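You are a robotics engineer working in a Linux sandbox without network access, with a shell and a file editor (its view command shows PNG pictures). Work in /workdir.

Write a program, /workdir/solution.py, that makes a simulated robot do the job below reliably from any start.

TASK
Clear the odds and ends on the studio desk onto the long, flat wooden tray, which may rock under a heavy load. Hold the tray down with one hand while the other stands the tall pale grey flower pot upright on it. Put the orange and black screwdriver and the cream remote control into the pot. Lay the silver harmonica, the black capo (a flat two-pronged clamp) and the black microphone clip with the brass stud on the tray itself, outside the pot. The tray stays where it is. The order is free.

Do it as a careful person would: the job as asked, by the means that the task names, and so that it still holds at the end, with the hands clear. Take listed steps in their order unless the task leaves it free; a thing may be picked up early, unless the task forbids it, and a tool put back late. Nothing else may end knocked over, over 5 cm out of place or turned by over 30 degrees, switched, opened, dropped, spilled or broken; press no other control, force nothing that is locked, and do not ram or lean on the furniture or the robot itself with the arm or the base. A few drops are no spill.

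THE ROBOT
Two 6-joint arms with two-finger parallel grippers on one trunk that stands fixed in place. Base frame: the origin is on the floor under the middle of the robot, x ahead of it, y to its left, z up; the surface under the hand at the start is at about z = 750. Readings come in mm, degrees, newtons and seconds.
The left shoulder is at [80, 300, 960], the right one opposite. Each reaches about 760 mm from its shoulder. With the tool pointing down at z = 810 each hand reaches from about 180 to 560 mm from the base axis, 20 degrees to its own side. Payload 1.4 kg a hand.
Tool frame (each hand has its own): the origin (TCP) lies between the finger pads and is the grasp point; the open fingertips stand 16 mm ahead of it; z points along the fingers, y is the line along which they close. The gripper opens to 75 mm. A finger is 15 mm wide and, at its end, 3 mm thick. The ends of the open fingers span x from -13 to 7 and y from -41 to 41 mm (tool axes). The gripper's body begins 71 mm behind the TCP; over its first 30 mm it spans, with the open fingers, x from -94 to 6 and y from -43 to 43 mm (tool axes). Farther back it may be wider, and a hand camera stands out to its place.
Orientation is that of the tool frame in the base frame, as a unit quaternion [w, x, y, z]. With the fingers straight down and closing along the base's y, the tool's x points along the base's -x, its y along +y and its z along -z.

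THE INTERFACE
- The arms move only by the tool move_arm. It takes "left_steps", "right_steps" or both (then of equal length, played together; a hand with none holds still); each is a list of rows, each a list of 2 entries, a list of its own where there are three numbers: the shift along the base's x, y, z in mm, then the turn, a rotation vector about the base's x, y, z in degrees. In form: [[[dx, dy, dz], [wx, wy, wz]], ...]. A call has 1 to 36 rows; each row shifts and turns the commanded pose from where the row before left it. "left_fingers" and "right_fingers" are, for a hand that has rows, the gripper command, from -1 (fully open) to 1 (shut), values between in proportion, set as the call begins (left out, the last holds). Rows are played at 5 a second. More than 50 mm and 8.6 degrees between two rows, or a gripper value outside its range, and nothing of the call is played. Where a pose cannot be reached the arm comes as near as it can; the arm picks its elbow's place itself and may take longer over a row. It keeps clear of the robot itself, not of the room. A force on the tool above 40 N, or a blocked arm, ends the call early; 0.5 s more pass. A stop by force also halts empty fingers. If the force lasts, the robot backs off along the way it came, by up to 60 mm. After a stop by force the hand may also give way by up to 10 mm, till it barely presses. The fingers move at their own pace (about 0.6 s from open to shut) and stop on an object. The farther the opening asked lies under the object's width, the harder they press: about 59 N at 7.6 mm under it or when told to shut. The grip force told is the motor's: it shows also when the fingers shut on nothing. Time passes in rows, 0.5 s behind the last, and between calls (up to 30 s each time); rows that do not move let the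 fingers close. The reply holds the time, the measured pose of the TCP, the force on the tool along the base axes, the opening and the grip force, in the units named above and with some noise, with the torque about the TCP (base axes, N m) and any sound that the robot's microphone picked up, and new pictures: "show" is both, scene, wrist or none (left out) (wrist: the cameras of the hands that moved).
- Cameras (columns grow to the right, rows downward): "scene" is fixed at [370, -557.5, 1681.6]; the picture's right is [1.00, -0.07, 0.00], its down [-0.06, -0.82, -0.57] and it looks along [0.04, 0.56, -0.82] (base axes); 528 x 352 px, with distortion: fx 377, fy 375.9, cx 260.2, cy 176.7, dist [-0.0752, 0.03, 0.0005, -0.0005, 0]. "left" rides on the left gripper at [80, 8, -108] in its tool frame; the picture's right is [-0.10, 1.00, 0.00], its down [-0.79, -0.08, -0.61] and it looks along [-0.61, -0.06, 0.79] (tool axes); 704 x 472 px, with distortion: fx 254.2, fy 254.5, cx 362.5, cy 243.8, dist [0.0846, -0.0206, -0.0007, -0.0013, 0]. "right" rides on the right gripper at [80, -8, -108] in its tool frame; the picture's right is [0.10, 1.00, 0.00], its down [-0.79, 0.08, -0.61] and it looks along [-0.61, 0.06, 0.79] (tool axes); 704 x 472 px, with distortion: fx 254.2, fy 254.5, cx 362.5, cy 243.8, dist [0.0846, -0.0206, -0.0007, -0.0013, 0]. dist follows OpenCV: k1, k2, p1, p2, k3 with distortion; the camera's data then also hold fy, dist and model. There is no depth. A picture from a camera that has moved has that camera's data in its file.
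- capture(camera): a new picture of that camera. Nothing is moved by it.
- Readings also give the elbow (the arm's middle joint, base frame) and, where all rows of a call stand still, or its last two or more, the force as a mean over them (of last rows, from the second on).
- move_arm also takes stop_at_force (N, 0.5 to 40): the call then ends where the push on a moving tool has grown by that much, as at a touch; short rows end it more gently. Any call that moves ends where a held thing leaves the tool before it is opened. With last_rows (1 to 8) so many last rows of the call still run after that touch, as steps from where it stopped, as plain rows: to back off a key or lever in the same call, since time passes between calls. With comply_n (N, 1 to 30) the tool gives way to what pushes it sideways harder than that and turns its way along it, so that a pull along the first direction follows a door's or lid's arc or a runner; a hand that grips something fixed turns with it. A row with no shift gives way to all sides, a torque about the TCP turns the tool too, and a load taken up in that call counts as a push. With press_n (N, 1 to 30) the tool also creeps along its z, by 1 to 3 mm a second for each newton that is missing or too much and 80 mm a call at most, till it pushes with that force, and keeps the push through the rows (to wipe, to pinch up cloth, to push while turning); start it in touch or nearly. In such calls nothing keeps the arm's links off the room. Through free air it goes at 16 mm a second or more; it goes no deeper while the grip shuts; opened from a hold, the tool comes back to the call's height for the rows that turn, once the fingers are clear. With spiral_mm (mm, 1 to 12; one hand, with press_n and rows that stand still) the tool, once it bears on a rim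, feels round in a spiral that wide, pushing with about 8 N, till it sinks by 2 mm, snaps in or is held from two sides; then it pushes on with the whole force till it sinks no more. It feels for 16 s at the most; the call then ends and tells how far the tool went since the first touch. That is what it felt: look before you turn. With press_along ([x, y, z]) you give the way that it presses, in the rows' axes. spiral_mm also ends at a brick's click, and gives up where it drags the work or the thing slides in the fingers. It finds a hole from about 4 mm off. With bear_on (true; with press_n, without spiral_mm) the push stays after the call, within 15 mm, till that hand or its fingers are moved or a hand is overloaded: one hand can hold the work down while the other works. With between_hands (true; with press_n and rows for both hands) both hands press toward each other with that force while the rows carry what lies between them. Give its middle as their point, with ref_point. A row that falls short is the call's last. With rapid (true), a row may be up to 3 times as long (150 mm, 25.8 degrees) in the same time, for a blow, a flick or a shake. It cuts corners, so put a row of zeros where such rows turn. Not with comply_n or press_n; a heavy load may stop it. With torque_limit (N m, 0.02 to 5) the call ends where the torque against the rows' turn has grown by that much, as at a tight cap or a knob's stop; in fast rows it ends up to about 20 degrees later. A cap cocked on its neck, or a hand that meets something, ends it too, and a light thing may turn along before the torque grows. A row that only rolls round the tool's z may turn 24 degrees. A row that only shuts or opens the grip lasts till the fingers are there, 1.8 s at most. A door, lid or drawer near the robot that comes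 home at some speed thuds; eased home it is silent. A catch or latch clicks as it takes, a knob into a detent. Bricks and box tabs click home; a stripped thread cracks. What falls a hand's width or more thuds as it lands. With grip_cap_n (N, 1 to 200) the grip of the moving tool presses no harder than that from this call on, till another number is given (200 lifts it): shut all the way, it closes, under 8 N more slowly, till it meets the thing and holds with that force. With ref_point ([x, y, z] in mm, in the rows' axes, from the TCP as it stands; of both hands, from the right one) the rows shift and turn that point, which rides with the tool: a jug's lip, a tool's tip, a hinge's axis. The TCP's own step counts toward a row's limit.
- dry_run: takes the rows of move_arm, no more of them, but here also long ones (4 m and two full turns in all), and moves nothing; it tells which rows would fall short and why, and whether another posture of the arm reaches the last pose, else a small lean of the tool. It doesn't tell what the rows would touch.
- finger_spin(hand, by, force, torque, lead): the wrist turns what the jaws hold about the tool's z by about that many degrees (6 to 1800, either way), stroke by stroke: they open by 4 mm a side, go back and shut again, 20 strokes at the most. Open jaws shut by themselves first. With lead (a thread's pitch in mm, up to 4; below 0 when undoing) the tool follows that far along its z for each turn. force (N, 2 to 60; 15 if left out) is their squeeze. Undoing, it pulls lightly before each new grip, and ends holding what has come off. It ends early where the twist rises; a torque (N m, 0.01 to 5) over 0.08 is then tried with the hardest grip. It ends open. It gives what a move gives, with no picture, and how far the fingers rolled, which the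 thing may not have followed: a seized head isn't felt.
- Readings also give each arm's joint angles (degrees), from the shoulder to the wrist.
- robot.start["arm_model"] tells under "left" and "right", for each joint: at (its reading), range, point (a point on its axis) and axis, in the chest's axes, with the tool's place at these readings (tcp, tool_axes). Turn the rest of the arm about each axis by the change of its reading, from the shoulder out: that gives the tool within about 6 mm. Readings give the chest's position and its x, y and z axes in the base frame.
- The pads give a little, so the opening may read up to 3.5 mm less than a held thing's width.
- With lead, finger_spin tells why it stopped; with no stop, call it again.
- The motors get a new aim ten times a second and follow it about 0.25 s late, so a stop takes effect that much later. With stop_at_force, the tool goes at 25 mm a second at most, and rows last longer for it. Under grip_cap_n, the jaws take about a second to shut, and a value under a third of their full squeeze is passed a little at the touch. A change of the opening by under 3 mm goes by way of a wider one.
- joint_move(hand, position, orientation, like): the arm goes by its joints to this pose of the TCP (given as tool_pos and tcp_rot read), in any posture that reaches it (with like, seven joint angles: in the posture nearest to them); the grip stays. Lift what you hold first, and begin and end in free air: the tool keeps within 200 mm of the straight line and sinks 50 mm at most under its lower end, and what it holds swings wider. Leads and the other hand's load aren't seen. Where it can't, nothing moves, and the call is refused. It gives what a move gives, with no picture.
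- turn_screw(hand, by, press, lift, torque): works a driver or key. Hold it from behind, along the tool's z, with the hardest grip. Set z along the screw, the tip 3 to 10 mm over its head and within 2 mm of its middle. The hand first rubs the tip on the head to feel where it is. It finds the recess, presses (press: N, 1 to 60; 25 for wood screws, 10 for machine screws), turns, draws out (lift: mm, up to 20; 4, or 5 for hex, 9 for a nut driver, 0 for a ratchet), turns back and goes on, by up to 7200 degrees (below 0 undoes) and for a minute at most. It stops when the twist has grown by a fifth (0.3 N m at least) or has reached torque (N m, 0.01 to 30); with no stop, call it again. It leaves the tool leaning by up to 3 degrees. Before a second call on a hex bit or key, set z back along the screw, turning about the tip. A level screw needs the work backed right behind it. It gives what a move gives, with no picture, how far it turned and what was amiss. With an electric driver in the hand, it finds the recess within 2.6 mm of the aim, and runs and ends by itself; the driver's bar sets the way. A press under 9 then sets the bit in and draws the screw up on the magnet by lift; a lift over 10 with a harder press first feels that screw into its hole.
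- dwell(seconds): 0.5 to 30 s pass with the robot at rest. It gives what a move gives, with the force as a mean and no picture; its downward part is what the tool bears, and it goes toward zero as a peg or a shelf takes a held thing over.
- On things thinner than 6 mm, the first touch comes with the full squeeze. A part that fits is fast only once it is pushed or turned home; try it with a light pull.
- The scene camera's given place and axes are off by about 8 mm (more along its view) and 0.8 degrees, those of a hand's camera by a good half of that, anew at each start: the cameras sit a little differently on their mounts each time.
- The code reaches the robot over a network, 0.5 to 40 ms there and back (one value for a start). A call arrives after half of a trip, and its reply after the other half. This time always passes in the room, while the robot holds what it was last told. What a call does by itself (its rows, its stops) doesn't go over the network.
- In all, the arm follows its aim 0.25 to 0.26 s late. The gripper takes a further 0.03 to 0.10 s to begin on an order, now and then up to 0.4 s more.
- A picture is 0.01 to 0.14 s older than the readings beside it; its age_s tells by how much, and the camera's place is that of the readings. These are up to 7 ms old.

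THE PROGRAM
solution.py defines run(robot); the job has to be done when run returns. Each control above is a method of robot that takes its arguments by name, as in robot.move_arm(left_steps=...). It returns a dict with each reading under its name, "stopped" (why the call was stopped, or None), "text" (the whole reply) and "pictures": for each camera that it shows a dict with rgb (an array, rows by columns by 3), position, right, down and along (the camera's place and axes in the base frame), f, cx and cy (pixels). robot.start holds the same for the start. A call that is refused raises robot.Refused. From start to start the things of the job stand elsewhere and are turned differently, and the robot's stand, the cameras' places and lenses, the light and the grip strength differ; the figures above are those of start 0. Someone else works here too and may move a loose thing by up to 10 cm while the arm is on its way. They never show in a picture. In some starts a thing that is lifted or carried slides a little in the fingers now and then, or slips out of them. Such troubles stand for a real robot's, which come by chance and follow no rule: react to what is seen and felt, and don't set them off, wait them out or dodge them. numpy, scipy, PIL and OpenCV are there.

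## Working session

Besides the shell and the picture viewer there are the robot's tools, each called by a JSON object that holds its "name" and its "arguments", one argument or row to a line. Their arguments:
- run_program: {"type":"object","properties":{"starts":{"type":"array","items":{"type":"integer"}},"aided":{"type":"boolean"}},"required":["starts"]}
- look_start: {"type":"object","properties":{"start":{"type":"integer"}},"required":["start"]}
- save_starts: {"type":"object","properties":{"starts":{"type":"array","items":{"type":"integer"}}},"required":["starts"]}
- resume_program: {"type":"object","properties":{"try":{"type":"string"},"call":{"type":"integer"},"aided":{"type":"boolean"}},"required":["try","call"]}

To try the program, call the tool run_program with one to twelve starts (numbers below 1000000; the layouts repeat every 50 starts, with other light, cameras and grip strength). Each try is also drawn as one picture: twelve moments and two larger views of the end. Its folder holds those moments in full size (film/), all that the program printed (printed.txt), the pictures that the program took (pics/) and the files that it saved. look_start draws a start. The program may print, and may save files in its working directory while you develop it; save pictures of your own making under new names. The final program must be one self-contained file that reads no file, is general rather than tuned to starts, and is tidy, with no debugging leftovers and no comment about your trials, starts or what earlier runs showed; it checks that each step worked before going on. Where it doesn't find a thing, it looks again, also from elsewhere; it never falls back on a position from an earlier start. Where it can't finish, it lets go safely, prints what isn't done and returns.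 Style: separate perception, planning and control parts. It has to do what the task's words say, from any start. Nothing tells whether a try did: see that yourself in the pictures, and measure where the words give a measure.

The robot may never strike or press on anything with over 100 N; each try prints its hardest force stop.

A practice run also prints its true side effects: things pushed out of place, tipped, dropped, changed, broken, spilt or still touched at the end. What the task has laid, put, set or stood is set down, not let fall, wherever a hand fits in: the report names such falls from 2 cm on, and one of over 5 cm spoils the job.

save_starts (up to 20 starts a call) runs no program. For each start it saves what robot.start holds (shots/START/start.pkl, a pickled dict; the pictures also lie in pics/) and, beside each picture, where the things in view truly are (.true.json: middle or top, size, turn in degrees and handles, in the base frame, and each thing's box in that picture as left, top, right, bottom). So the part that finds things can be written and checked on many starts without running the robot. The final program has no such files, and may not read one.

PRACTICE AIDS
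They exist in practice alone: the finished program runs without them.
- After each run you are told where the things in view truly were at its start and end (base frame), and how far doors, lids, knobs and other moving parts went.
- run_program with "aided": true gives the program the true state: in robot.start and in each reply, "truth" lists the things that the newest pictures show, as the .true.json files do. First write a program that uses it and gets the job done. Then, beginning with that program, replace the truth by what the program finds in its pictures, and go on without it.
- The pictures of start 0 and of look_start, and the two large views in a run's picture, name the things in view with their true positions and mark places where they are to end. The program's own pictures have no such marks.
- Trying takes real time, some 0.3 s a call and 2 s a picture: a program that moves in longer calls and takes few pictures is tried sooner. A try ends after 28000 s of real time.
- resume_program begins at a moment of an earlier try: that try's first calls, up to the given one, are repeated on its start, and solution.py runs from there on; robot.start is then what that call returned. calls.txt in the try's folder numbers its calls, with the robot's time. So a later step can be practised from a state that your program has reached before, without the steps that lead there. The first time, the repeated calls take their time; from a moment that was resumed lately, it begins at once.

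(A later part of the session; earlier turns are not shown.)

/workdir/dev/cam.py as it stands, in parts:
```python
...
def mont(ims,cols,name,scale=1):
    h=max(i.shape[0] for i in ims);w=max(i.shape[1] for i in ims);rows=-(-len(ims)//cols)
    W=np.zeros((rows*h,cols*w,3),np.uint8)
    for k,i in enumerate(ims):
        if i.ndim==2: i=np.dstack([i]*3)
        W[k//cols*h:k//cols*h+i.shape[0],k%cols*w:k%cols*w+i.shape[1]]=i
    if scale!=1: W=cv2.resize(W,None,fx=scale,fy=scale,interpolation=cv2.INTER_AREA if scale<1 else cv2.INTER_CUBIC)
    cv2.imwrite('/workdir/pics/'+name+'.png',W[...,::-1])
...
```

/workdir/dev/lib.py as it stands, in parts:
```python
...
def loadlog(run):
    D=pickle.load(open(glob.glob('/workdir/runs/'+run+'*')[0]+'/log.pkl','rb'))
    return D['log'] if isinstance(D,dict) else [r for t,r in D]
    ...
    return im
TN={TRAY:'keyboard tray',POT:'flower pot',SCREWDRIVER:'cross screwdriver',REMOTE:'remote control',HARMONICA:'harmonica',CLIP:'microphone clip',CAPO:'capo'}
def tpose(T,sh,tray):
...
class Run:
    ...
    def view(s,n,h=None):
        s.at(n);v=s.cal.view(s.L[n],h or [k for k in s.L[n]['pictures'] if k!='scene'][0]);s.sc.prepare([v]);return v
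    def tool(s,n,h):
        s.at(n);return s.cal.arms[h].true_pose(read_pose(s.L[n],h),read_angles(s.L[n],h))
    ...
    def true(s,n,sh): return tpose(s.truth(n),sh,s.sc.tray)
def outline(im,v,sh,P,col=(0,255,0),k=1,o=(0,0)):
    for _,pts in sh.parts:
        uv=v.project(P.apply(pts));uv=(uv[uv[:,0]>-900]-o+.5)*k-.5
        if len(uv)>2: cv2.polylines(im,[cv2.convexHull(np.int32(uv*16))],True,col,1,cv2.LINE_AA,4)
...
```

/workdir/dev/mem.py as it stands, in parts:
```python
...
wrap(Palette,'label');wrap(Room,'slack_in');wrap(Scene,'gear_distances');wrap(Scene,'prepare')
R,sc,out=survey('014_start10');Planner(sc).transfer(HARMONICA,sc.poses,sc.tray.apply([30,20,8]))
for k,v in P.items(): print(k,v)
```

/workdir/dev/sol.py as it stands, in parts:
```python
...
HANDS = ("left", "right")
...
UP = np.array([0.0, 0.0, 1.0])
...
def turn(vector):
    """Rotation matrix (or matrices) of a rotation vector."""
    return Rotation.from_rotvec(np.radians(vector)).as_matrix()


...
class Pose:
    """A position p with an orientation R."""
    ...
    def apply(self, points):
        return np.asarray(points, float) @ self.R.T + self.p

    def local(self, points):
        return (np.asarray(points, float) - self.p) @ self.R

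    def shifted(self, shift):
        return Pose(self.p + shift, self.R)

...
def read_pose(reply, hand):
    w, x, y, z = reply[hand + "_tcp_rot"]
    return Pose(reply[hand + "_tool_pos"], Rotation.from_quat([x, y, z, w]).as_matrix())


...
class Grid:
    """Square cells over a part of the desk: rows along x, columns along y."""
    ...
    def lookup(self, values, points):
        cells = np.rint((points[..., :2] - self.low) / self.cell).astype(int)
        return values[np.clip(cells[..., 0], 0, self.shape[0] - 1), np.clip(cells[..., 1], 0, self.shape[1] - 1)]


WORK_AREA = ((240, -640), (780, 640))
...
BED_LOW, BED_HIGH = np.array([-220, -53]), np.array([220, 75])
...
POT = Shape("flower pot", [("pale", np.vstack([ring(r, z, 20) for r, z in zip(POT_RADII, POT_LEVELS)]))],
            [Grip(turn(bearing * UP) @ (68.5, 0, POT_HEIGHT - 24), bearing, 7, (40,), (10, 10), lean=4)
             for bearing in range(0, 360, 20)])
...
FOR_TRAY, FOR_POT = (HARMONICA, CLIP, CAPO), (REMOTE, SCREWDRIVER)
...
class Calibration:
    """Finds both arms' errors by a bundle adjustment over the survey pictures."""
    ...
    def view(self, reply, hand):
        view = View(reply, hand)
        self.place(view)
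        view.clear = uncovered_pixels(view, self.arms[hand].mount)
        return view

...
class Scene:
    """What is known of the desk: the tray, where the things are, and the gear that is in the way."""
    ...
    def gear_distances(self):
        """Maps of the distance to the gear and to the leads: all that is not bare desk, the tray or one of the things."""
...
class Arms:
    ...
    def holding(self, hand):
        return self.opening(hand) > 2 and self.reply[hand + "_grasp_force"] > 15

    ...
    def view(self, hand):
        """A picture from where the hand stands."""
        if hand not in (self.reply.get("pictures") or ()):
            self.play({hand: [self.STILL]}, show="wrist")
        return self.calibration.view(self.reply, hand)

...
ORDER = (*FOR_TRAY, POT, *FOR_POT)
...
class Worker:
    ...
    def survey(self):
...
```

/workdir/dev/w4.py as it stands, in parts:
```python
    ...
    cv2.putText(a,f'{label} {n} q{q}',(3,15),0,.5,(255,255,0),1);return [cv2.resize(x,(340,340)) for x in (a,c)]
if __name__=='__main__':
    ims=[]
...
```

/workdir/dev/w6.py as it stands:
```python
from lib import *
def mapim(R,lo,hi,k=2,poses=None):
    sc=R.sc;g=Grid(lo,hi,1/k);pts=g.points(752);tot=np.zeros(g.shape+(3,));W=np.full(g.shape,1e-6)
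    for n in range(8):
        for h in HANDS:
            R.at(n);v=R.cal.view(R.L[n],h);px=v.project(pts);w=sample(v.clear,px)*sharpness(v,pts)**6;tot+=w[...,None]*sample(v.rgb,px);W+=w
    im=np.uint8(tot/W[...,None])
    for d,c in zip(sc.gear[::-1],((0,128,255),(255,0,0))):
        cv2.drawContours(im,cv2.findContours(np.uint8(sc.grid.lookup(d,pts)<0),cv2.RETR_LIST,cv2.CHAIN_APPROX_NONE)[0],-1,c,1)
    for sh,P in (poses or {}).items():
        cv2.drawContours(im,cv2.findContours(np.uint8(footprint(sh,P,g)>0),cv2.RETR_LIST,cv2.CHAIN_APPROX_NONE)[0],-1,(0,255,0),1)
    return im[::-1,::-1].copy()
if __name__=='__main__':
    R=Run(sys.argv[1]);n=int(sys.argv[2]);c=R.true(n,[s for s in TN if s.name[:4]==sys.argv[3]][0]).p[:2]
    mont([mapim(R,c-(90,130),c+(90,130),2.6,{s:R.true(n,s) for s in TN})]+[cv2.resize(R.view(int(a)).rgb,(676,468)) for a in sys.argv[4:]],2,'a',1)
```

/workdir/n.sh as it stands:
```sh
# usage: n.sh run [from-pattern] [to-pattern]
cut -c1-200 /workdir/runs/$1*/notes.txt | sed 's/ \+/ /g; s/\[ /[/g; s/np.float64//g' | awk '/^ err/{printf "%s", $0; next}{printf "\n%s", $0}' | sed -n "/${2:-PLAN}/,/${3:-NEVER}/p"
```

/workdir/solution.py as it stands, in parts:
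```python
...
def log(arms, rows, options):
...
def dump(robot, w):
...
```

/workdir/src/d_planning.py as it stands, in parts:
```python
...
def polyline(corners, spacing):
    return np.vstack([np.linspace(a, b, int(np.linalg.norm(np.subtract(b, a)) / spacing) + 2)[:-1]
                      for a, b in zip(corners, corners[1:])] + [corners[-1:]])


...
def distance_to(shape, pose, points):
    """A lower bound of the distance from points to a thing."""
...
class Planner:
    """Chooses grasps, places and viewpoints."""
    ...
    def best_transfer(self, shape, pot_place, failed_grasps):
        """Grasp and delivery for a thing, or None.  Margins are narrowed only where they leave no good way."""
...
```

```bash
cd /workdir; sh s.sh 016 | cut -c1-420
```

```text
== 016_start12
 flow:.74 scre:.71 remo:.83 harm:.69 capo:.75 micr:.68 <pot place 30.0 42 [1, 4, 3]>
 harm c3.6 l0/48 z[.0 .0 -1.0] ->[-180 11 8.] harm:.91 harm:.91 harm:.89
 micr c4.5 l0/70 z[.0 .0 -1.0] ->[-110 -1 8.] micr:.79 micr:.75 micr:.81
 capo c7.5 r0/75 z[.64 .0 -.77] ->[160 -1 8.] capo:.78 capo:.77 capo:.83 <pot place 30.0 34 [1, 4, 3]>
 flow c1.3 r7/40 z[.45 .46 -.76] ->[30 24 8.] flow:.77 flow:.70 PK[-6,-4,-4]t0 PK[-7,-3,-3]t-1 flow:.80(4,-2)
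 remo c4.4 r1/54 z[.22 -.45 -.87] ->[29 30 88.] remo:.00 remo:.99 <inpot 0.0000 0.0697>
 scre c3.3 l0/54 z[.25 -.19 -.95] ->[43 44 122.] scre:.47(1,109)
 PLAN screwdriver none <TROUBLE no hand can take the screwdriver from where it seems to be> <search screwdriver> scre:.65(-4,-1)
 scre c107.1 l0/46 z[.24 -.2 -.95] ->[43 43 122.] scre:.78 scre:.78 <TROUBLE the fingers did not get down beside the screwdriver>
 scre c11.2 l0/46 z[.32 -.34 -.88] ->[48 40 124.] scre:.79 scre:.80 <TROUBLE the fingers did not get down beside the screwdriver>
 scre c11.3 l0/46 z[.24 -.35 -.91] ->[49 38 124.] scre:.79 scre:.80 <TROUBLE the fingers did not get down beside the screwdriver> flow:.85 harm:.88 micr:.86 capo:.85
 scre c114.1 l0/46 z[.32 -.35 -.88] ->[38 38 124.] scre:.78 scre:.79 <TROUBLE the fingers did not get down beside the screwdriver>
 PLAN screwdriver none <TROUBLE no hand can take the screwdriver from where it seems to be> <search screwdriver> scre:.66
 PLAN screwdriver none <TROUBLE no hand can take the screwdriver from where it seems to be> <search screwdriver> scre:.67
 PLAN screwdriver none <TROUBLE no hand can take the screwdriver from where it seems to be> flow:.88 harm:.90 micr:.89 capo:.86
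== 016_start21
 flow:.74 scre:.72 remo:.84 harm:.67(4,1) capo:.78 micr:.70 <pot place 30.0 44 [1, 5, 5]>
 harm c3.8 l0/48 z[.01 .17 -.98] ->[-180 11 8.] harm:.78(4,2) harm:.77(4,2) PK[-7,1,1]t0 harm:.89(6,-1)
 micr c4.2 l0/70 z[.0 .0 -1.0] ->[-110 -1 8.] micr:.90 micr:.89 micr:.80
 capo c7.5 r0/75 z[.64 -.03 -.77] ->[160 -1 8.] capo:.87 capo:.78 capo:.86 <pot place 30.0 34 [1, 5, 5]>
 flow c1.3 r12/40 z[.58 -.28 -.76] ->[30 24 8.] flow:.76(6,-3)
 flow c1.7 r7/40 z[.49 .51 -.71] ->[30 24 8.] flow:.78 flow:.70 PK[-7,-8,-3]t0 PK[-8,-9,-1]t-1 flow:.83(4,-2)
 remo c8.0 r0/54 z[-.01 -.17 -.98] ->[43 22 97.] remo:.01 remo:.00 <inpot 0.0000 0.0707>
 scre c5.0 l0/54 z[.32 -.2 -.93] ->[54 44 122.] scre:.93 scre:.94 <#143 touch> <#144 touch> <#145 touch> PK[-5,0,-3]t-4 <inpot 0.0662 0.1291> flow:.88 harm:.90(4,-2) micr:.59(4,-1) capo:.85
== 016_start29
 flow:.75 scre:.72 remo:.79 harm:.69(4,2) capo:.77 micr:.59 <pot place 30.0 43 [1, 6, 2]>
 harm c3.6 l0/48 z[.0 .0 -1.0] ->[-180 11 8.] harm:.91 harm:.91 harm:.90
 micr c5.6 l0/70 z[.45 .23 -.86] ->[-110 -1 8.] micr:.61 micr:.60 micr:.76
 capo c7.3 r0/75 z[.64 .02 -.77] ->[160 -1 8.] capo:.85 capo:.84 capo:.85 <pot place 30.0 31 [1, 6, 2]>
 flow c1.3 r7/40 z[.45 .46 -.76] ->[30 24 8.] flow:.78(5,-1) flow:.76 PK[-8,-5,0]t0 PK[-9,-5,3]t-1 flow:.82(7,-1)
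 remo c8.1 r1/54 z[.0 -.17 -.98] ->[43 20 97.] remo:.01 remo:.00(4,-4) <inpot 0.0000 0.0852>
 scre c1.9 l0/54 z[.17 -.18 -.97] ->[41 39 122.] scre:.96 scre:.97 <#140 touch> <#141 touch> <#142 touch> <inpot 0.0797 0.1521> flow:.82 harm:.91 micr:.88 capo:.85
== 016_start33
 flow:.75 scre:.78 remo:.85 harm:.73 capo:.77 micr:.74 <pot place 30.0 49 [1, 5, 50]> <pot place 10.0 40 [1, 5, 40]> <pot place 60.0 68 [1, 5, 52]> <pot place 85.0 86 [1, 8, 11]> <pot place 110.0 100 [1, 14, 11]> <pot place 135.0 99 [1, 21, 7]> <pot place -50.0 28 [1, 5, None]> <pot place -110.0 21 [1, 9, None]>
 harm c3.4 l0/48 z[.0 .0 -1.0] ->[-180 11 8.] harm:.91 harm:.91 harm:.94
 micr c4.3 l0/70 z[.0 .0 -1.0] ->[-110 -1 8.] micr:.88 micr:.84 micr:.88
 capo c1.1 r0/75 z[.64 .0 -.77] ->[-30 11 8.] capo:.79 capo:.63(4,0) PK[-6,-3,-4]t1 capo:.83(0,6) <pot place 30.0 -25 []> <pot place 10.0 -41 []> <pot place 60.0 4 []> <pot place 85.0 29 [1, 8, 11]> <pot place 110.0 53 [1, 14, 11]> <pot place 135.0 78 [1, 21, 7]> <pot place -50.0 -37 []> <pot place -110.0 -35 []>
 flow c.7 r12/40 z[.46 -.2 -.86] ->[85 24 8.] flow:.84
 flow c.9 r12/40 z[.46 -.2 -.86] ->[85 24 8.] flow:.85 flow:.83(4,0) PK[-6,2,2]t1 flow:.90
 remo c8.9 r1/54 z[.02 -.17 -.98] ->[89 17 97.] remo:.00 remo:.99 <inpot 0.0000 0.0908>
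 scre c11.0 l0/54 z[.21 -.32 -.93] ->[91 13 151.] scre:.63
 PLAN screwdriver none <TROUBLE no hand can take the screwdriver from where it seems to be> <search screwdriver> scre:.72
 PLAN screwdriver none <TROUBLE no hand can take the screwdriver from where it seems to be> <search screwdriver> scre:.72
 PLAN screwdriver none <TROUBLE no hand can take the screwdriver from where it seems to be> <search screwdriver> scre:.72
 PLAN screwdriver none <TROUBLE no hand can take the screwdriver from where it seems to be> flow:.87 harm:.98 micr:.89 capo:.91(-1,-4) <search screwdriver> scre:.72
 PLAN screwdriver none <TROUBLE no hand can take the screwdriver from where it seems to be> <search screwdriver> scre:.72
 PLAN screwdriver none <TROUBLE no hand can take the screwdriver from where it seems to be> <search screwdriver> scre:.72
 PLAN screwdriver none <TROUBLE no hand can take the screwdriver from where it seems to be> <search screwdriver> scre:.71
 PLAN screwdriver none <TROUBLE no hand can take the screwdriver from where it seems to be> flow:.87 harm:.00 micr:.90 capo:.91(-1,-5)
```

```bash
cd /workdir; sh n.sh 016_start12 "PLAN screw" | head -42 | cut -c1-190; sh n.sh 016_start33 "PLAN screw" | head -16 | cut -c1-190
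```

```text
PLAN screwdriver c3.3 left grip0 op54 [629.6 167.7 773.2] z [0.25, -0.19, -0.95] -> [43. 44. 122.] [531.9 -56.1 944.3] [0.91, -0.24, -0.34]
 #127 t297 r n16 [280. -288.1 963.8] F [4.9, 2.1, 0.9] w 75.0 0.1  err [0. 1.9 3.8] 0.6
 #128 t298 l n5 {'fingers': -0.44} [280. 291.5 965. ] F [0.05, -0.09, -0.16] w 54.0 0.1 
 #129 t304 l n21 [617.9 167.2 828.2] F [-10.3, 1.16, 0.3] w 54.0 0.0 pic  err [2.5 -1.2 1.9] 0.5
 #130 t305 r n1 [279.7 -288.6 963.7] F [2.59, 0.81, 0.96] w 75.0 0.0 pic 
 fits [(array([774., 133.]), -175, 0.13), (array([598., 134.]), 90, 0.47), (array([680., 129.]), 171, 0.2), (array([578., 126.]), 116, 0.38)]
 seen screwdriver [598.5 134.1 750. ] 90 q0.47 off [1.4 109.3 0. ] 0 tilt 0 @ 130
PLAN screwdriver none
TROUBLE no hand can take the screwdriver from where it seems to be
 #131 t312 l n21 [279.7 291.6 957.7] F [4.9, -0.9, 0.5] w 54.0 0.0  err [-0.3 1.6 -2.3] 0.5
 #132 t314 l n5 {'fingers': -1.0} [280.1 291.4 957.6] F [0.33, -0.75, -0.04] w 75.2 0.0 
 #133 t316 l n1 [280.1 291.4 957.6] F [0.1, -0.58, 0.06] w 75.2 0.1 pic 
 #134 t317 r n1 [279.4 -288.9 963.5] F [2.0, 0.63, 0.7] w 75.0 0.0 pic 
search screwdriver
 #135 t321 l n17 [562. 176.1 902.1] F [-10.0, 1.0, -0.8] w 75.2 0.0  err [-3. 0.1 1. ] 0.2
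 #136 t322 l n1 [562.3 176.1 902.5] F [-5.72, 0.76, -0.15] w 75.2 0.1 pic 
 fits [(array([602., 133.]), 87, 0.52), (array([593., 24.]), -96, 0.65), (array([768., 127.]), 177, 0.17), (array([716., 134.]), 90, 0.28)]
 seen screwdriver [593.2 23.9 750. ] -96 q0.65 off [-3.9 -0.9 0. ] -6 tilt 0 @ 136
PLAN screwdriver c107.1 left grip0 op46 [598.6 93.4 772.1] z [0.24, -0.2, -0.95] -> [43. 43. 122.] [531.9 -56.1 944.1] [0.91, -0.24, -0.34]
 #137 t326 l n5 {'fingers': -0.23} [564. 175.6 903. ] F [-2.54, 0.53, 0.3] w 46.0 0.1 
 #138 t328 l n6 [585. 92.2 825.2] F [-2.93, 0.55, 0.85] w 46.0 0.0 pic  err [0.5 -2.7 -0.1] 0.3
 #139 t329 r n1 [279.2 -289.1 963.4] F [1.87, 0.7, 0.8] w 75.0 0.1 pic 
 fits [(array([603., 132.]), 84, 0.49), (array([597., 25.]), -91, 0.65), (array([720., 79.]), -126, 0.11)]
 seen screwdriver [597. 25. 750.] -91 q0.78 off [-0.1 0.2 0. ] -2 tilt 0 @ 139
 #140 t333 l n2 [584.7 95.3 808.4] F [3.62, -0.54, 0.73] w 46.0 0.0 pic  err [-1.7 0.4 -2.4] 0.6
 fits [(array([602., 129.]), 87, 0.48), (array([599., 25.]), -91, 0.65), (array([658., 124.]), 22, 0.28), (array([722., 81.]), -125, 0.13)]
 seen screwdriver [599.6 24.2 750. ] -90 q0.78 off [2.5 -0.5 0. ] -1 tilt 0 @ 140
 #141 t336 l n3 [593.7 94.3 801. ] F [-12.1, 3.1, 1.9] w 46.0 0.1  err [2.1 0.3 3.8] 0.5
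 #142 t337 l n4 [595.3 94.8 782.6] F [-4.9, 2.0, 2.0] w 46.0 0.5  err [0.1 0.8 -1.2] 0.2
 #143 t338 l n3 [599.1 93.7 782.6] F [-7.6, 1.8, 3.6] w 46.0 0.1  err [0.6 -0.3 11.4] 0.5
TROUBLE the fingers did not get down beside the screwdriver
 #144 t340 l n7 [595.5 94.5 820.8] F [-5.1, 2.4, -2.0] w 46.0 0.1  err [-3.6 0.8 -16.8] 0.8
 #145 t341 l n3 [599.6 95.4 837.9] F [-4.3, 1.4, -1.8] w 46.0 0.0  err [0.5 1.8 0.3] 0.4
 #146 t346 l n21 [280.8 291. 964.1] F [-0.5, -1.3, -1.0] w 46.0 0.1  err [0.8 1. 4.1] 0.6
 #147 t348 l n5 {'fingers': -1.0} [279.4 291.3 963.7] F [2.26, -0.93, 0.51] w 75.1 0.2 
 #148 t349 l n1 [279.3 291.4 963.7] F [2.45, -0.86, 0.35] w 75.1 0.0 pic 
 #149 t350 r n1 [279. -289.2 963.3] F [1.52, 0.49, 0.47] w 75.0 0.1 pic 
PLAN screwdriver c110.2 left grip0 op46 [596.9 95.7 774.3] z [0.32, -0.34, -0.88] -> [48. 40. 124.] [521.2 -56. 946.9] [0.78, -0.45, -0.42]
 #150 t352 l n5 {'fingers': -0.23} [279.3 291.7 963.7] F [0.59, -0.57, -0.39] w 46.2 0.1 
 #151 t357 l n21 [580. 92. 825.8] F [-6.83, 1.91, 1.01] w 46.2 0.1 pic  err [1.9 -3.8 -0.2] 0.2
 #152 t358 r n1 [279. -289.3 963.3] F [1.15, 0.48, 0.34] w 75.0 0.1 pic 
 fits [(array([602., 131.]), 85, 0.51), (array([597., 25.]), -91, 0.65), (array([715., 68.]), -124, 0.13), (array([658., 122.]), 20, 0.26)]
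PLAN screwdriver c11.0 left grip0 op54 [576.9 57. 772.2] z [0.21, -0.32, -0.93] -> [91. 13. 151.] [458.7 -96.4 968.8] [1.0, 0.0, 0.09]
 #126 t297 r n12 [282.7 -287.4 961.2] F [2.0, -0.6, 1.1] w 74.9 0.1  err [2.7 2.6 1.2] 0.6
 #127 t298 l n5 {'fingers': -0.44} [279.1 290.3 962.3] F [0.84, -0.03, -0.09] w 53.9 0.0 
 #128 t304 l n21 [571.6 51.9 826.4] F [-3.23, 1.44, 0.13] w 53.9 0.1 pic  err [4.1 -3.8 0. ] 0.4
 #129 t305 r n1 [282.5 -287.8 961.1] F [2.29, 0.47, 1.06] w 74.9 0.0 pic 
 fits [(array([600., -13.]), -84, 0.49), (array([588., 93.]), 96, 0.63), (array([414., 23.]), -173, 0.33), (array([562., 30.]), 178, 0.2)]
 seen screwdriver [588.4 92.6 750. ] 96 q0.63 off [1.3 -3.4 0. ] 0 tilt 0 @ 129
PLAN screwdriver none
TROUBLE no hand can take the screwdriver from where it seems to be
 #130 t312 l n22 [278.5 292.3 957.7] F [3.8, -0.9, 1.7] w 53.9 0.1  err [-1.5 2.3 -2.3] 0.4
 #131 t314 l n5 {'fingers': -1.0} [278.5 291.5 957.4] F [-0.21, -0.15, -0.16] w 75.0 0.1 
 #132 t316 l n1 [278.5 291.5 957.4] F [0.23, 0.03, 0.1] w 75.0 0.0 pic 
 #133 t317 r n1 [282.4 -288.1 960.8] F [1.64, 0.49, 0.82] w 74.9 0.0 pic 
search screwdriver
 #134 t322 l n19 [581.6 137.1 908.2] F [-14.6, 2.7, -2.3] w 75.0 0.1  err [-0.6 2.4 3.6] 0.4
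 #135 t323 l n1 [581.7 137. 908.5] F [-8.37, 1.78, -1.68] w 75.0 0.1 pic 
```

```bash
cd /workdir && cat > dev/w9.py <<'E'
from w6 import *
ims=[]
for a in sys.argv[1:]:
    run,name,n,*calls=a.split(':');R=Run(run);n=int(n);c=R.true(n,[s for s in TN if s.name[:4]==name][0]).p[:2]
    ims+=[mapim(R,c-(90,130),c+(90,130),2.6,{s:R.true(n,s) for s in TN})]+[cv2.resize(R.view(int(a)).rgb,(676,468)) for a in calls]
mont(ims,2,'a',1)
E
python dev/w9.py 016_start12:scre:140:129:136:140 016_start33:scre:135:135
```

```text
(no output)
```

View /workdir/pics/a.png

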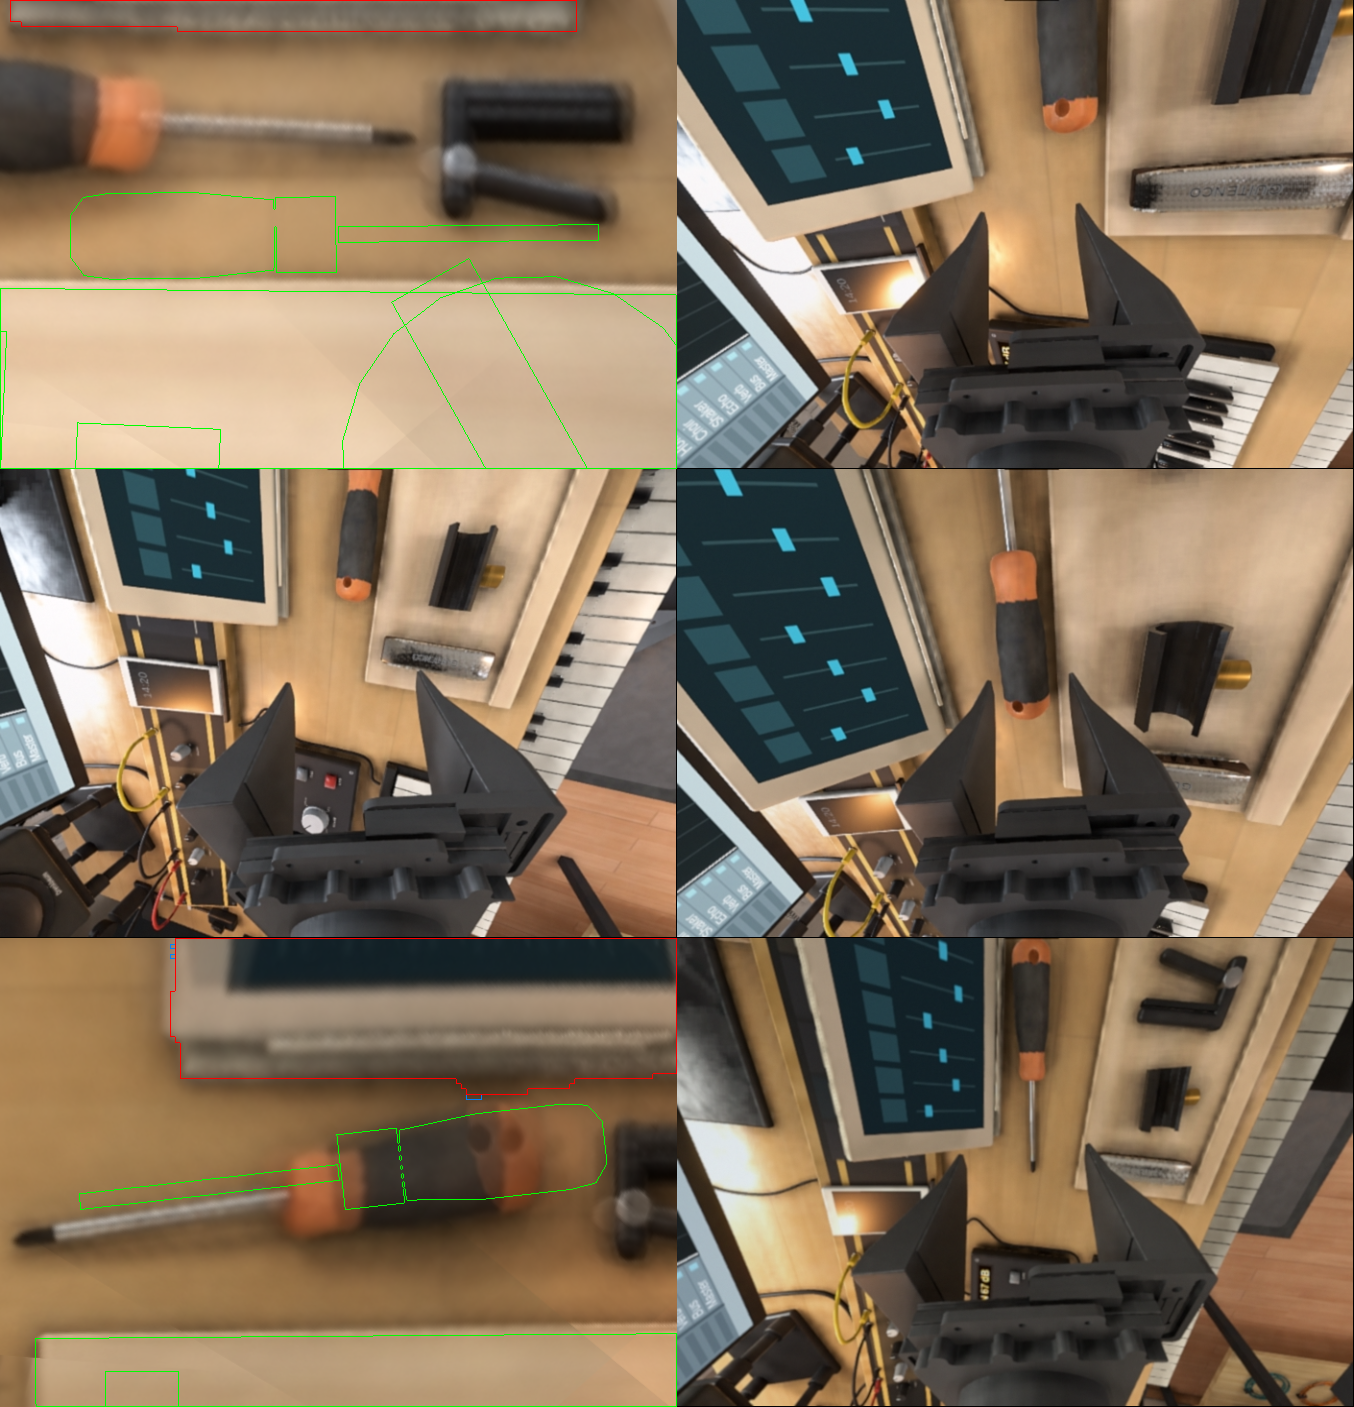

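```bash
cd /workdir && cat > dev/mv.py <<'E'
from lib import *
for p in sys.argv[1].split(','):
  for d in sorted(glob.glob('/workdir/runs/'+p+'*')):
    if not os.path.exists(d+'/log.pkl'): continue
    R=Run(os.path.basename(d));last={};held={}
    for n,r in enumerate(R.L):
        for h in HANDS:
            if r[h+'_grasp_force']>15:
                for k,(m,t) in last.items():
                    if np.linalg.norm(np.subtract(t['centre'],r[h+'_tool_pos']))<115 and k==min(last,key=lambda k:np.linalg.norm(np.subtract(last[k][1]['centre'],r[h+'_tool_pos']))-60*(k in('flower pot','cross screwdriver'))): held[k]=n
        if r.get('pictures'):
            for t in r.get('truth',[]):
                k=t['name']
                if k in TN.values():
                    if k in last and held.get(k,-1)<last[k][0]:
                        dd=np.subtract(t['centre'],last[k][1]['centre'])
                        if np.hypot(*dd[:2])>6 and abs(dd[2])<12 and not (t['centre'][2]>780 and k!='flower pot'): print(os.path.basename(d),k,last[k][0],n,last[k][1]['centre'],dd,round(t['yaw']-last[k][1]['yaw']))
                    last[k]=n,t
E
python dev/mv.py 012,013,014,015,016
cat > dev/mc.py <<'E'
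"""displace each thing at random and see whether there is a plan"""
from lib import *
import re
sol.note=lambda *a:None
RES=[]
sol.planned=lambda w,sh,plan:RES.append(plan)
N={s.name[:4]:s for s in TN}
def light(run):
    f=f'/workdir/dev/light/{run}.pkl'
    if not os.path.exists(f):
        import sv
        R,sc,_=sv.survey(run);os.makedirs('/workdir/dev/light',exist_ok=True);n=len(R.L)-1
        pp=lambda P:(P.p,P.R)
        start={k:v for k,v in R.L[0].items() if k!='pictures'}
        first={s.name:pp(sc.poses[s]) for s in sc.poses};end={s.name:pp(R.true(n,s)) for s in TN}
        pickle.dump(dict(start=start,err={h:sc.calibration.arms[h].errors for h in HANDS},tray=pp(sc.tray),edge=pp(sc.front_edge),gear=sc.gear_distances(),first=first,end=end),open(f,'wb'))
    D=pickle.load(open(f,'rb'));sc=Scene.__new__(Scene);sc.calibration=Calibration(D['start'])
    for h in HANDS: sc.calibration.arms[h].errors=D['err'][h]
    sc.tray=Pose(*D['tray']);sc.front_edge=Pose(*D['edge']);sc.grid=Grid(*WORK_AREA,2);sc.gear=D['gear'];sc.lost=set();sc.in_pot=set();sc.sightings=[]
    return sc,{s:Pose(*D['first'][s.name]) for s in ORDER},{s:Pose(*D['end'][s.name]) for s in ORDER}
def dense(sh): return polyline(list(sh.outline)+[sh.outline[0]],5)
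def cases(runs,sh,count,seed=0):
    for run in runs:
        rng=np.random.default_rng(seed+int(run.split('start')[1]))
        sc,first,end=light(run);k=ORDER.index(sh)
        base={s:(end[s] if i<k else first[s]) for i,s in enumerate(ORDER) if not (i<k and s in FOR_POT)};base[POT]=Pose(base[POT].p);got=0
        for _ in range(3000):
            P=first[sh].shifted(turn(rng.uniform(0,360)*UP)@[rng.uniform(20,100),0,0]);pts=P.apply(dense(sh)*(.88 if sh is POT else 1))
            if sc.grid.lookup(sc.gear[0],pts).min()<2 or (abs(sc.tray.local(pts)[:,:2])-BED_HIGH).max(1).min()<4 or sc.front_edge.local(pts)[:,0].min()<0: continue
            if any(distance_to(o,Q,pts+7*UP).min()<5 or np.hypot(*(Q.p-P.p)[:2])<(75 if POT in (o,sh) else 25) for o,Q in base.items() if o is not sh): continue
            sc.poses={**base,sh:P};yield run,sc,P,np.r_[end[POT].p[:2],758]
            got+=1
            if got==count: break
ALL=[os.path.basename(d) for d in sorted(glob.glob('/workdir/runs/01[3-6]*')) if os.path.exists(d+'/log.pkl') and '014_start10' not in d]
if __name__=='__main__':
  pl=Planner(None)
  for a in sys.argv[2:]:
    sh=N[a];C=[];bad=[];t=time.time()
    for run,sc,P,place in cases(ALL,sh,int(sys.argv[1])):
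        pl.scene=sc;pl.best_transfer(sh,place,[]);c=RES[-1][0] if RES[-1] else 999;C.append(c)
        if c>25: bad.append(f'{run[9:]}:{c:.0f}@{P.p[0]-sc.tray.p[0]:.0f},{P.p[1]-sc.tray.p[1]:.0f}')
    print(sh.name,np.histogram(C,[0,12,25,100,900,1e4])[0],f'{time.time()-t:.0f}s',' '.join(bad[:24]),flush=True)
E
(cd dev; python -c "
from mc import *
for r in ALL[::2]: light(r)" & python -c "
from mc import *
for r in ALL[1::2]: light(r)"; wait); ls dev/light
```

```text
013_start2 cross screwdriver 46 48 [530.0, 150.0, 765.0] [19. 48.  0.] 1
013_start5 flower pot 4 5 [620.0, -170.0, 843.0] [-18. -24.   0.] 0
015_start10 flower pot 45 48 [620.0, -170.0, 843.0] [6. 7. 0.] -10
015_start11 flower pot 47 50 [670.0, -170.0, 843.0] [ 7. 10.  0.] -13
016_start12 cross screwdriver 126 129 [630.0, 100.0, 765.0] [-32. -73.   0.] 1
016_start21 flower pot 45 48 [670.0, -170.0, 843.0] [5. 7. 0.] -9
016_start21 microphone clip 72 79 [495.0, 102.0, 773.0] [ 44. -41.   0.] -3
016_start33 flower pot 45 48 [620.0, -170.0, 843.0] [ 8. 10.  0.] -14
016_start33 cross screwdriver 125 128 [571.0, 118.0, 765.0] [ 18. -25.   0.] -1
013_start1.pkl
013_start2.pkl
013_start4.pkl
013_start5.pkl
014_start3.pkl
014_start6.pkl
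014_start9.pkl
015_start10.pkl
015_start11.pkl
015_start7.pkl
015_start8.pkl
016_start12.pkl
016_start21.pkl
016_start29.pkl
016_start33.pkl
```

```bash
cd /workdir && export OMP_NUM_THREADS=1; (python dev/mc.py 4 harm micr capo > /tmp/a.txt 2>&1 & python dev/mc.py 4 flow remo scre > /tmp/b.txt 2>&1; wait); cat /tmp/a.txt /tmp/b.txt
```

```text
harmonica [58  0  0  1  1] 42s 6:108@-67,370 10:999@-49,398
microphone clip [60  0  0  0  0] 37s 
capo [ 9  1  7 24 19] 14s 1:999@137,-58 1:111@112,-68 1:111@115,-64 1:999@145,-44 2:36@133,-65 2:108@129,-63 2:34@146,-45 2:110@115,-75 4:109@107,-67 4:109@121,-64 4:999@128,-65 4:109@142,-49 5:999@142,-54 5:112@139,-52 3:999@120,-69 3:999@143,-60 3:112@116,-64 3:112@116,-66 6:110@110,-66 6:999@138,-62 6:999@136,-60 6:999@131,-61 9:999@129,-64 10:34@102,-65
flower pot [59  0  0  0  1] 5s 12:999@239,-216
remote control [42  6  9  1  2] 16s 1:25@-45,-338 1:46@-37,-343 1:69@-37,-383 4:108@-40,-328 3:44@-45,-360 6:33@-49,-314 9:999@-34,-337 9:33@-39,-318 10:33@-54,-345 7:35@-43,-317 12:49@-50,-473 29:999@-29,-351
screwdriver [37  4 11  4  4] 28s 1:999@151,67 5:36@144,96 3:34@105,128 3:56@130,27 6:29@105,75 6:999@158,72 9:51@107,64 9:38@102,158 9:53@110,93 9:999@151,143 10:106@101,104 10:104@99,25 10:999@154,64 11:104@99,82 7:34@145,56 8:108@151,60 29:32@143,45 33:50@122,66 33:37@137,188
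```

```bash
cd /workdir && for r in 016_start33 015_start11 015_start8; do sh n.sh $r "PLAN capo" "pot place" | cut -c1-170 | grep -v fits | head -16; done; cat > dev/t1.py <<'E'
from lib import *
for run in ('016_start33','015_start11','015_start10','015_start8'):
    R=Run(run)
    for n in range(44,54):
        t=[t for t in R.L[n].get('truth',[]) if t['name']=='flower pot']
        if R.L[n].get('pictures'): print(run,n,t and (t[0]['centre'],t[0]['yaw'],t[0]['tilt']),R.L[n]['right_joint angles'])
R=Run('016_start33');print(R.tool(48,'right').R)
mont([R.view(n).rgb for n in (45,47,48,49)],2,'a',1)
E
python dev/t1.py
```

```text
PLAN capo c10.1 right grip0 op75 [549.2 -44. 766. ] z [0.64, 0.0, -0.77] -> [-30. 11. 8.] [458.6 -2.3 774. ] [-0.0, 0.64, -0.77]
 #46 t122 l n15 [283.2 289.5 963. ] F [3.6, -1.4, 0.1] w 62.8 0.1  err [3.2 -0.5 3. ] 0.5
 #47 t123 l n5 {'fingers': -1.0} [283. 289.5 963.4] F [3.8, -0.69, 1.05] w 74.7 0.0 
 #48 t129 r n22 [557.1 -37.9 837.6] F [-8.96, -3.97, 3.23] w 74.8 0.0 pic  err [7.9 6.1 16.6] 2.8
 #49 t130 l n1 [282.7 289.6 963.3] F [2.99, -0.81, 0.64] w 74.7 0.1 pic 
 follow flower pot 127 q0.05/0.13
 seen capo [572.5 -44.5 750. ] -90 q0.79 off [-1.6 0.5 0. ] 0 tilt 0 @ 49
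 #50 t133 r n5 [541.9 -48.9 790.2] F [0.57, 1.1, 1.74] w 74.9 0.1 pic  err [-6.2 -6.4 -15.8] 2.5
 seen capo [577.8 -44.9 750. ] -90 q0.63 off [3.6 0.2 0. ] 0 tilt 0 @ 50
 #51 t135 r n3 [548.6 -43.3 789.3] F [-5.9, -3.2, 1.8] w 74.9 0.1  err [-4.7 -0.4 -2.8] 1.2
 #52 t136 r n3 [555. -40.6 780.3] F [-5.4, -2.6, 3.4] w 74.9 0.2  err [1.7 2.3 2.3] 0.7
 #53 t137 r n4 [556.9 -40.9 768.6] F [-1.4, 1.4, 1.3] w 74.8 0.1  err [3.5 1.9 3.6] 0.9
 #54 t139 r n5 {'fingers': 1.0} [557.3 -41.8 768.8] F [-2.51, 0.14, 2.24] w 67.1 52.8 
 #55 t141 r n7 [546.7 -47.9 797.9] F [-2.5, -1.3, -3.8] w 67.1 52.5  err [-6.7 -5. -15.1] 2.0
 #56 t142 r n1 [546.7 -47.8 797.9] F [-0.53, -0.76, -2.79] w 67.1 53.0 pic 
 peek true-model [-5.6 -3.1 -4.2] yaw 0 tilt 3 2 foot 775.0 782 @ 56
PLAN capo c6.9 right grip0 op75 [592.8 -41.3 766. ] z [0.64, 0.0, -0.77] -> [160. -1. 8.] [468.7 -163. 774. ] [0.64, 0.0, -0.77]
 #48 t127 l n17 [280.1 289.6 964.7] F [3.1, -1.3, 1.1] w 67.7 0.0  err [0.1 -0.4 4.7] 0.5
 #49 t128 l n5 {'fingers': -1.0} [278.9 289.9 964.1] F [3.37, -1.31, 1.04] w 75.2 0.1 
 #50 t134 r n23 [598. -34.6 836.1] F [-8.01, -3.38, 2.83] w 74.9 0.1 pic  err [5.2 6.7 15.1] 2.6
 #51 t135 l n1 [278.7 290.1 964. ] F [1.54, -1.03, -0.12] w 75.2 0.0 pic 
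 follow flower pot 59 q0.09/0.16
 seen capo [616.1 -42.5 750. ] -90 q0.82 off [-1.1 -0.5 0. ] 0 tilt 0 @ 51
 #52 t138 r n4 [586.7 -43. 794.3] F [-0.25, 2.14, 2.08] w 74.8 0.0 pic  err [-5. -2.5 -11.7] 1.8
 seen capo [620.6 -43.6 750. ] -90 q0.75 off [3.4 -1.6 0. ] 0 tilt 0 @ 52
 #53 t140 r n2 [594.7 -39.1 791.8] F [-10.8, -3.7, 2.0] w 74.8 0.1  err [-1.5 2.5 -0.2] 0.6
 #54 t141 r n3 [598.6 -39.2 780.3] F [-2.8, 0.9, 3.4] w 74.8 0.1  err [2.4 2.5 2.3] 0.5
 #55 t143 r n4 [596.6 -42.6 768. ] F [-1.8, 1.7, 3.9] w 74.8 0.1  err [0.4 -0.9 3. ] 0.5
 #56 t144 r n5 {'fingers': 1.0} [599.8 -44.3 768. ] F [1.12, 2.34, 3.1] w 67.3 50.0 
 #57 t146 r n7 [587.4 -47.2 794.4] F [-6.6, -4.3, -3.1] w 67.3 49.6  err [-8.8 -5.5 -18.6] 2.4
 #58 t147 r n1 [588.6 -48.2 795.2] F [0.14, -0.16, -2.35] w 67.3 49.8 pic 
 peek true-model [-3.4 -0.6 -4.3] yaw 1 tilt 3 2 foot 772.0 779 @ 58
PLAN capo c7.0 right grip0 op75 [555.6 -104.4 766. ] z [0.64, 0.0, -0.77] -> [160. -1. 8.] [429. -223.3 774. ] [0.64, 0.0, -0.77]
 #47 t128 l n38 [303.6 285.1 952.3] F [5.5, -1.7, 1.7] w 62.5 0.0 
 #48 t130 l n38 [281.3 290.7 962. ] F [3.5, -1.3, -0.1] w 62.5 0.1  err [1.3 0.7 2. ] 0.4
 #49 t132 l n5 {'fingers': -1.0} [280.8 291.1 962.3] F [2.42, -0.35, 1.19] w 74.3 0.0 
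 #50 t137 r n21 [555.5 -103.8 819.1] F [-7.79, -2.84, 1.1] w 75.1 0.1 pic  err [-0. 0.6 -1.9] 0.6
 #51 t138 l n1 [280.8 290.9 962.5] F [2.5, -0.21, 0.82] w 74.3 0.1 pic 
 follow flower pot 201 q0.02/0.18
 seen capo [580. -105.2 750. ] -91 q0.81 off [-0.5 0.2 0. ] 0 tilt 0 @ 51
 #52 t141 r n2 [559.1 -100.4 809.9] F [0.65, 0.11, 2.62] w 75.1 0.1 pic  err [3.5 2.3 3.9] 0.7
 seen capo [581.1 -101.9 750. ] -91 q0.82 off [0.6 3.6 0. ] 0 tilt 0 @ 52
 #53 t142 r n3 [554.6 -100.9 789.3] F [-0.7, -0.3, 2.1] w 75.1 0.1  err [-2.2 -1.6 -2.7] 0.5
 #54 t144 r n3 [554.8 -100.2 777.2] F [-1.7, -0.9, 1.9] w 75.1 0.1  err [-1.9 -0.9 -0.8] 0.5
 #55 t145 r n4 [559. -98.6 767.5] F [-0.3, -0.5, 2.5] w 75.1 0.1  err [2.2 0.8 2.4] 0.8
 #56 t147 r n5 {'fingers': 1.0} [559.3 -98.6 767.5] F [-2.87, -1.66, 2.26] w 67.0 55.5 
 #57 t149 r n7 [553.1 -101.6 803.8] F [2.0, 1.0, -2.9] w 67.0 56.4  err [-3.7 -2.2 -9.3] 1.2
 #58 t150 r n1 [553.2 -101.6 803.8] F [0.6, 0.07, -2.79] w 67.0 55.6 pic 
016_start33 44 ([620.0, -170.0, 843.0], -90.0, 0) [2.1, -1.5, 0.0, 110.1, 71.6, 90.3, 2.3]
016_start33 45 ([620.0, -170.0, 843.0], -90.0, 0) [2.1, -1.5, 0.0, 110.1, 71.6, 90.3, 2.3]
016_start33 48 ([628.0, -160.0, 843.0], -104.0, 0) [31.5, 46.7, 0.0, 79.3, 16.6, 110.0, 25.2]
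016_start33 49 ([628.0, -160.0, 843.0], -104.0, 0) [31.5, 46.7, 0.0, 79.3, 16.6, 110.0, 25.2]
016_start33 50 ([628.0, -160.0, 843.0], -104.0, 0) [30.5, 50.1, 0.0, 82.2, 15.1, 107.5, 25.7]
015_start11 46 ([670.0, -170.0, 843.0], -90.0, 0) [2.1, -1.8, 0.0, 110.8, 71.0, 89.7, 2.4]
015_start11 47 ([670.0, -170.0, 843.0], -90.0, 0) [2.1, -1.8, 0.0, 110.8, 71.1, 89.7, 2.4]
015_start11 50 ([677.0, -160.0, 843.0], -103.0, 0) [29.6, 55.7, 0.0, 62.6, 21.8, 109.6, 22.1]
015_start11 51 ([677.0, -160.0, 843.0], -103.0, 0) [29.6, 55.7, 0.0, 62.6, 21.8, 109.5, 22.1]
015_start11 52 ([677.0, -160.0, 843.0], -103.0, 0) [29.0, 58.7, 0.0, 64.7, 20.8, 108.0, 22.4]
015_start10 44 ([620.0, -170.0, 843.0], -90.0, 0) [2.0, -1.9, 0.0, 110.3, 71.2, 90.0, 2.0]
015_start10 45 ([620.0, -170.0, 843.0], -90.0, 0) [2.0, -1.9, 0.0, 110.3, 71.2, 90.0, 2.0]
015_start10 48 ([626.0, -163.0, 843.0], -100.0, 0) [32.2, 44.1, 0.0, 86.0, 9.7, 109.2, 25.2]
015_start10 49 ([626.0, -163.0, 843.0], -100.0, 0) [32.2, 44.1, 0.0, 86.0, 9.7, 109.2, 25.2]
015_start10 50 ([626.0, -163.0, 843.0], -100.0, 0) [31.5, 45.2, 0.0, 86.6, 8.7, 107.1, 25.6]
015_start8 45 ([620.0, -220.0, 843.0], -90.0, 0) [2.3, -2.0, 0.0, 110.6, 71.1, 90.1, 2.4]
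015_start8 46 ([620.0, -220.0, 843.0], -90.0, 0) [2.3, -2.0, 0.0, 110.6, 71.1, 90.1, 2.4]
015_start8 50 ([620.0, -220.0, 843.0], -90.0, 0) [25.7, 42.9, 0.0, 89.4, 11.6, 106.0, 21.0]
015_start8 51 ([620.0, -220.0, 843.0], -90.0, 0) [25.7, 42.9, 0.0, 89.4, 11.6, 106.0, 21.0]
015_start8 52 ([620.0, -220.0, 843.0], -90.0, 0) [26.2, 44.4, 0.0, 89.6, 9.1, 107.2, 22.4]
[[-0.73 -0.    0.68]
 [-0.    1.    0.  ]
 [-0.68  0.   -0.73]]Traceback (most recent call last):
  File "/workdir/dev/t1.py", line 8, in <module>
    mont([R.view(n).rgb for n in (45,47,48,49)],2,'a',1)
          ~~~~~~^^^
  File "/workdir/dev/lib.py", line 56, in view
    s.at(n);v=s.cal.view(s.L[n],h or [k for k in s.L[n]['pictures'] if k!='scene'][0]);s.sc.prepare([v]);return v
                                     ~~~~~~~~~~~~~~~~~~~~~~~~~~~~~~~~~~~~~~~~~~~~~^^^
IndexError: list index out of range
```

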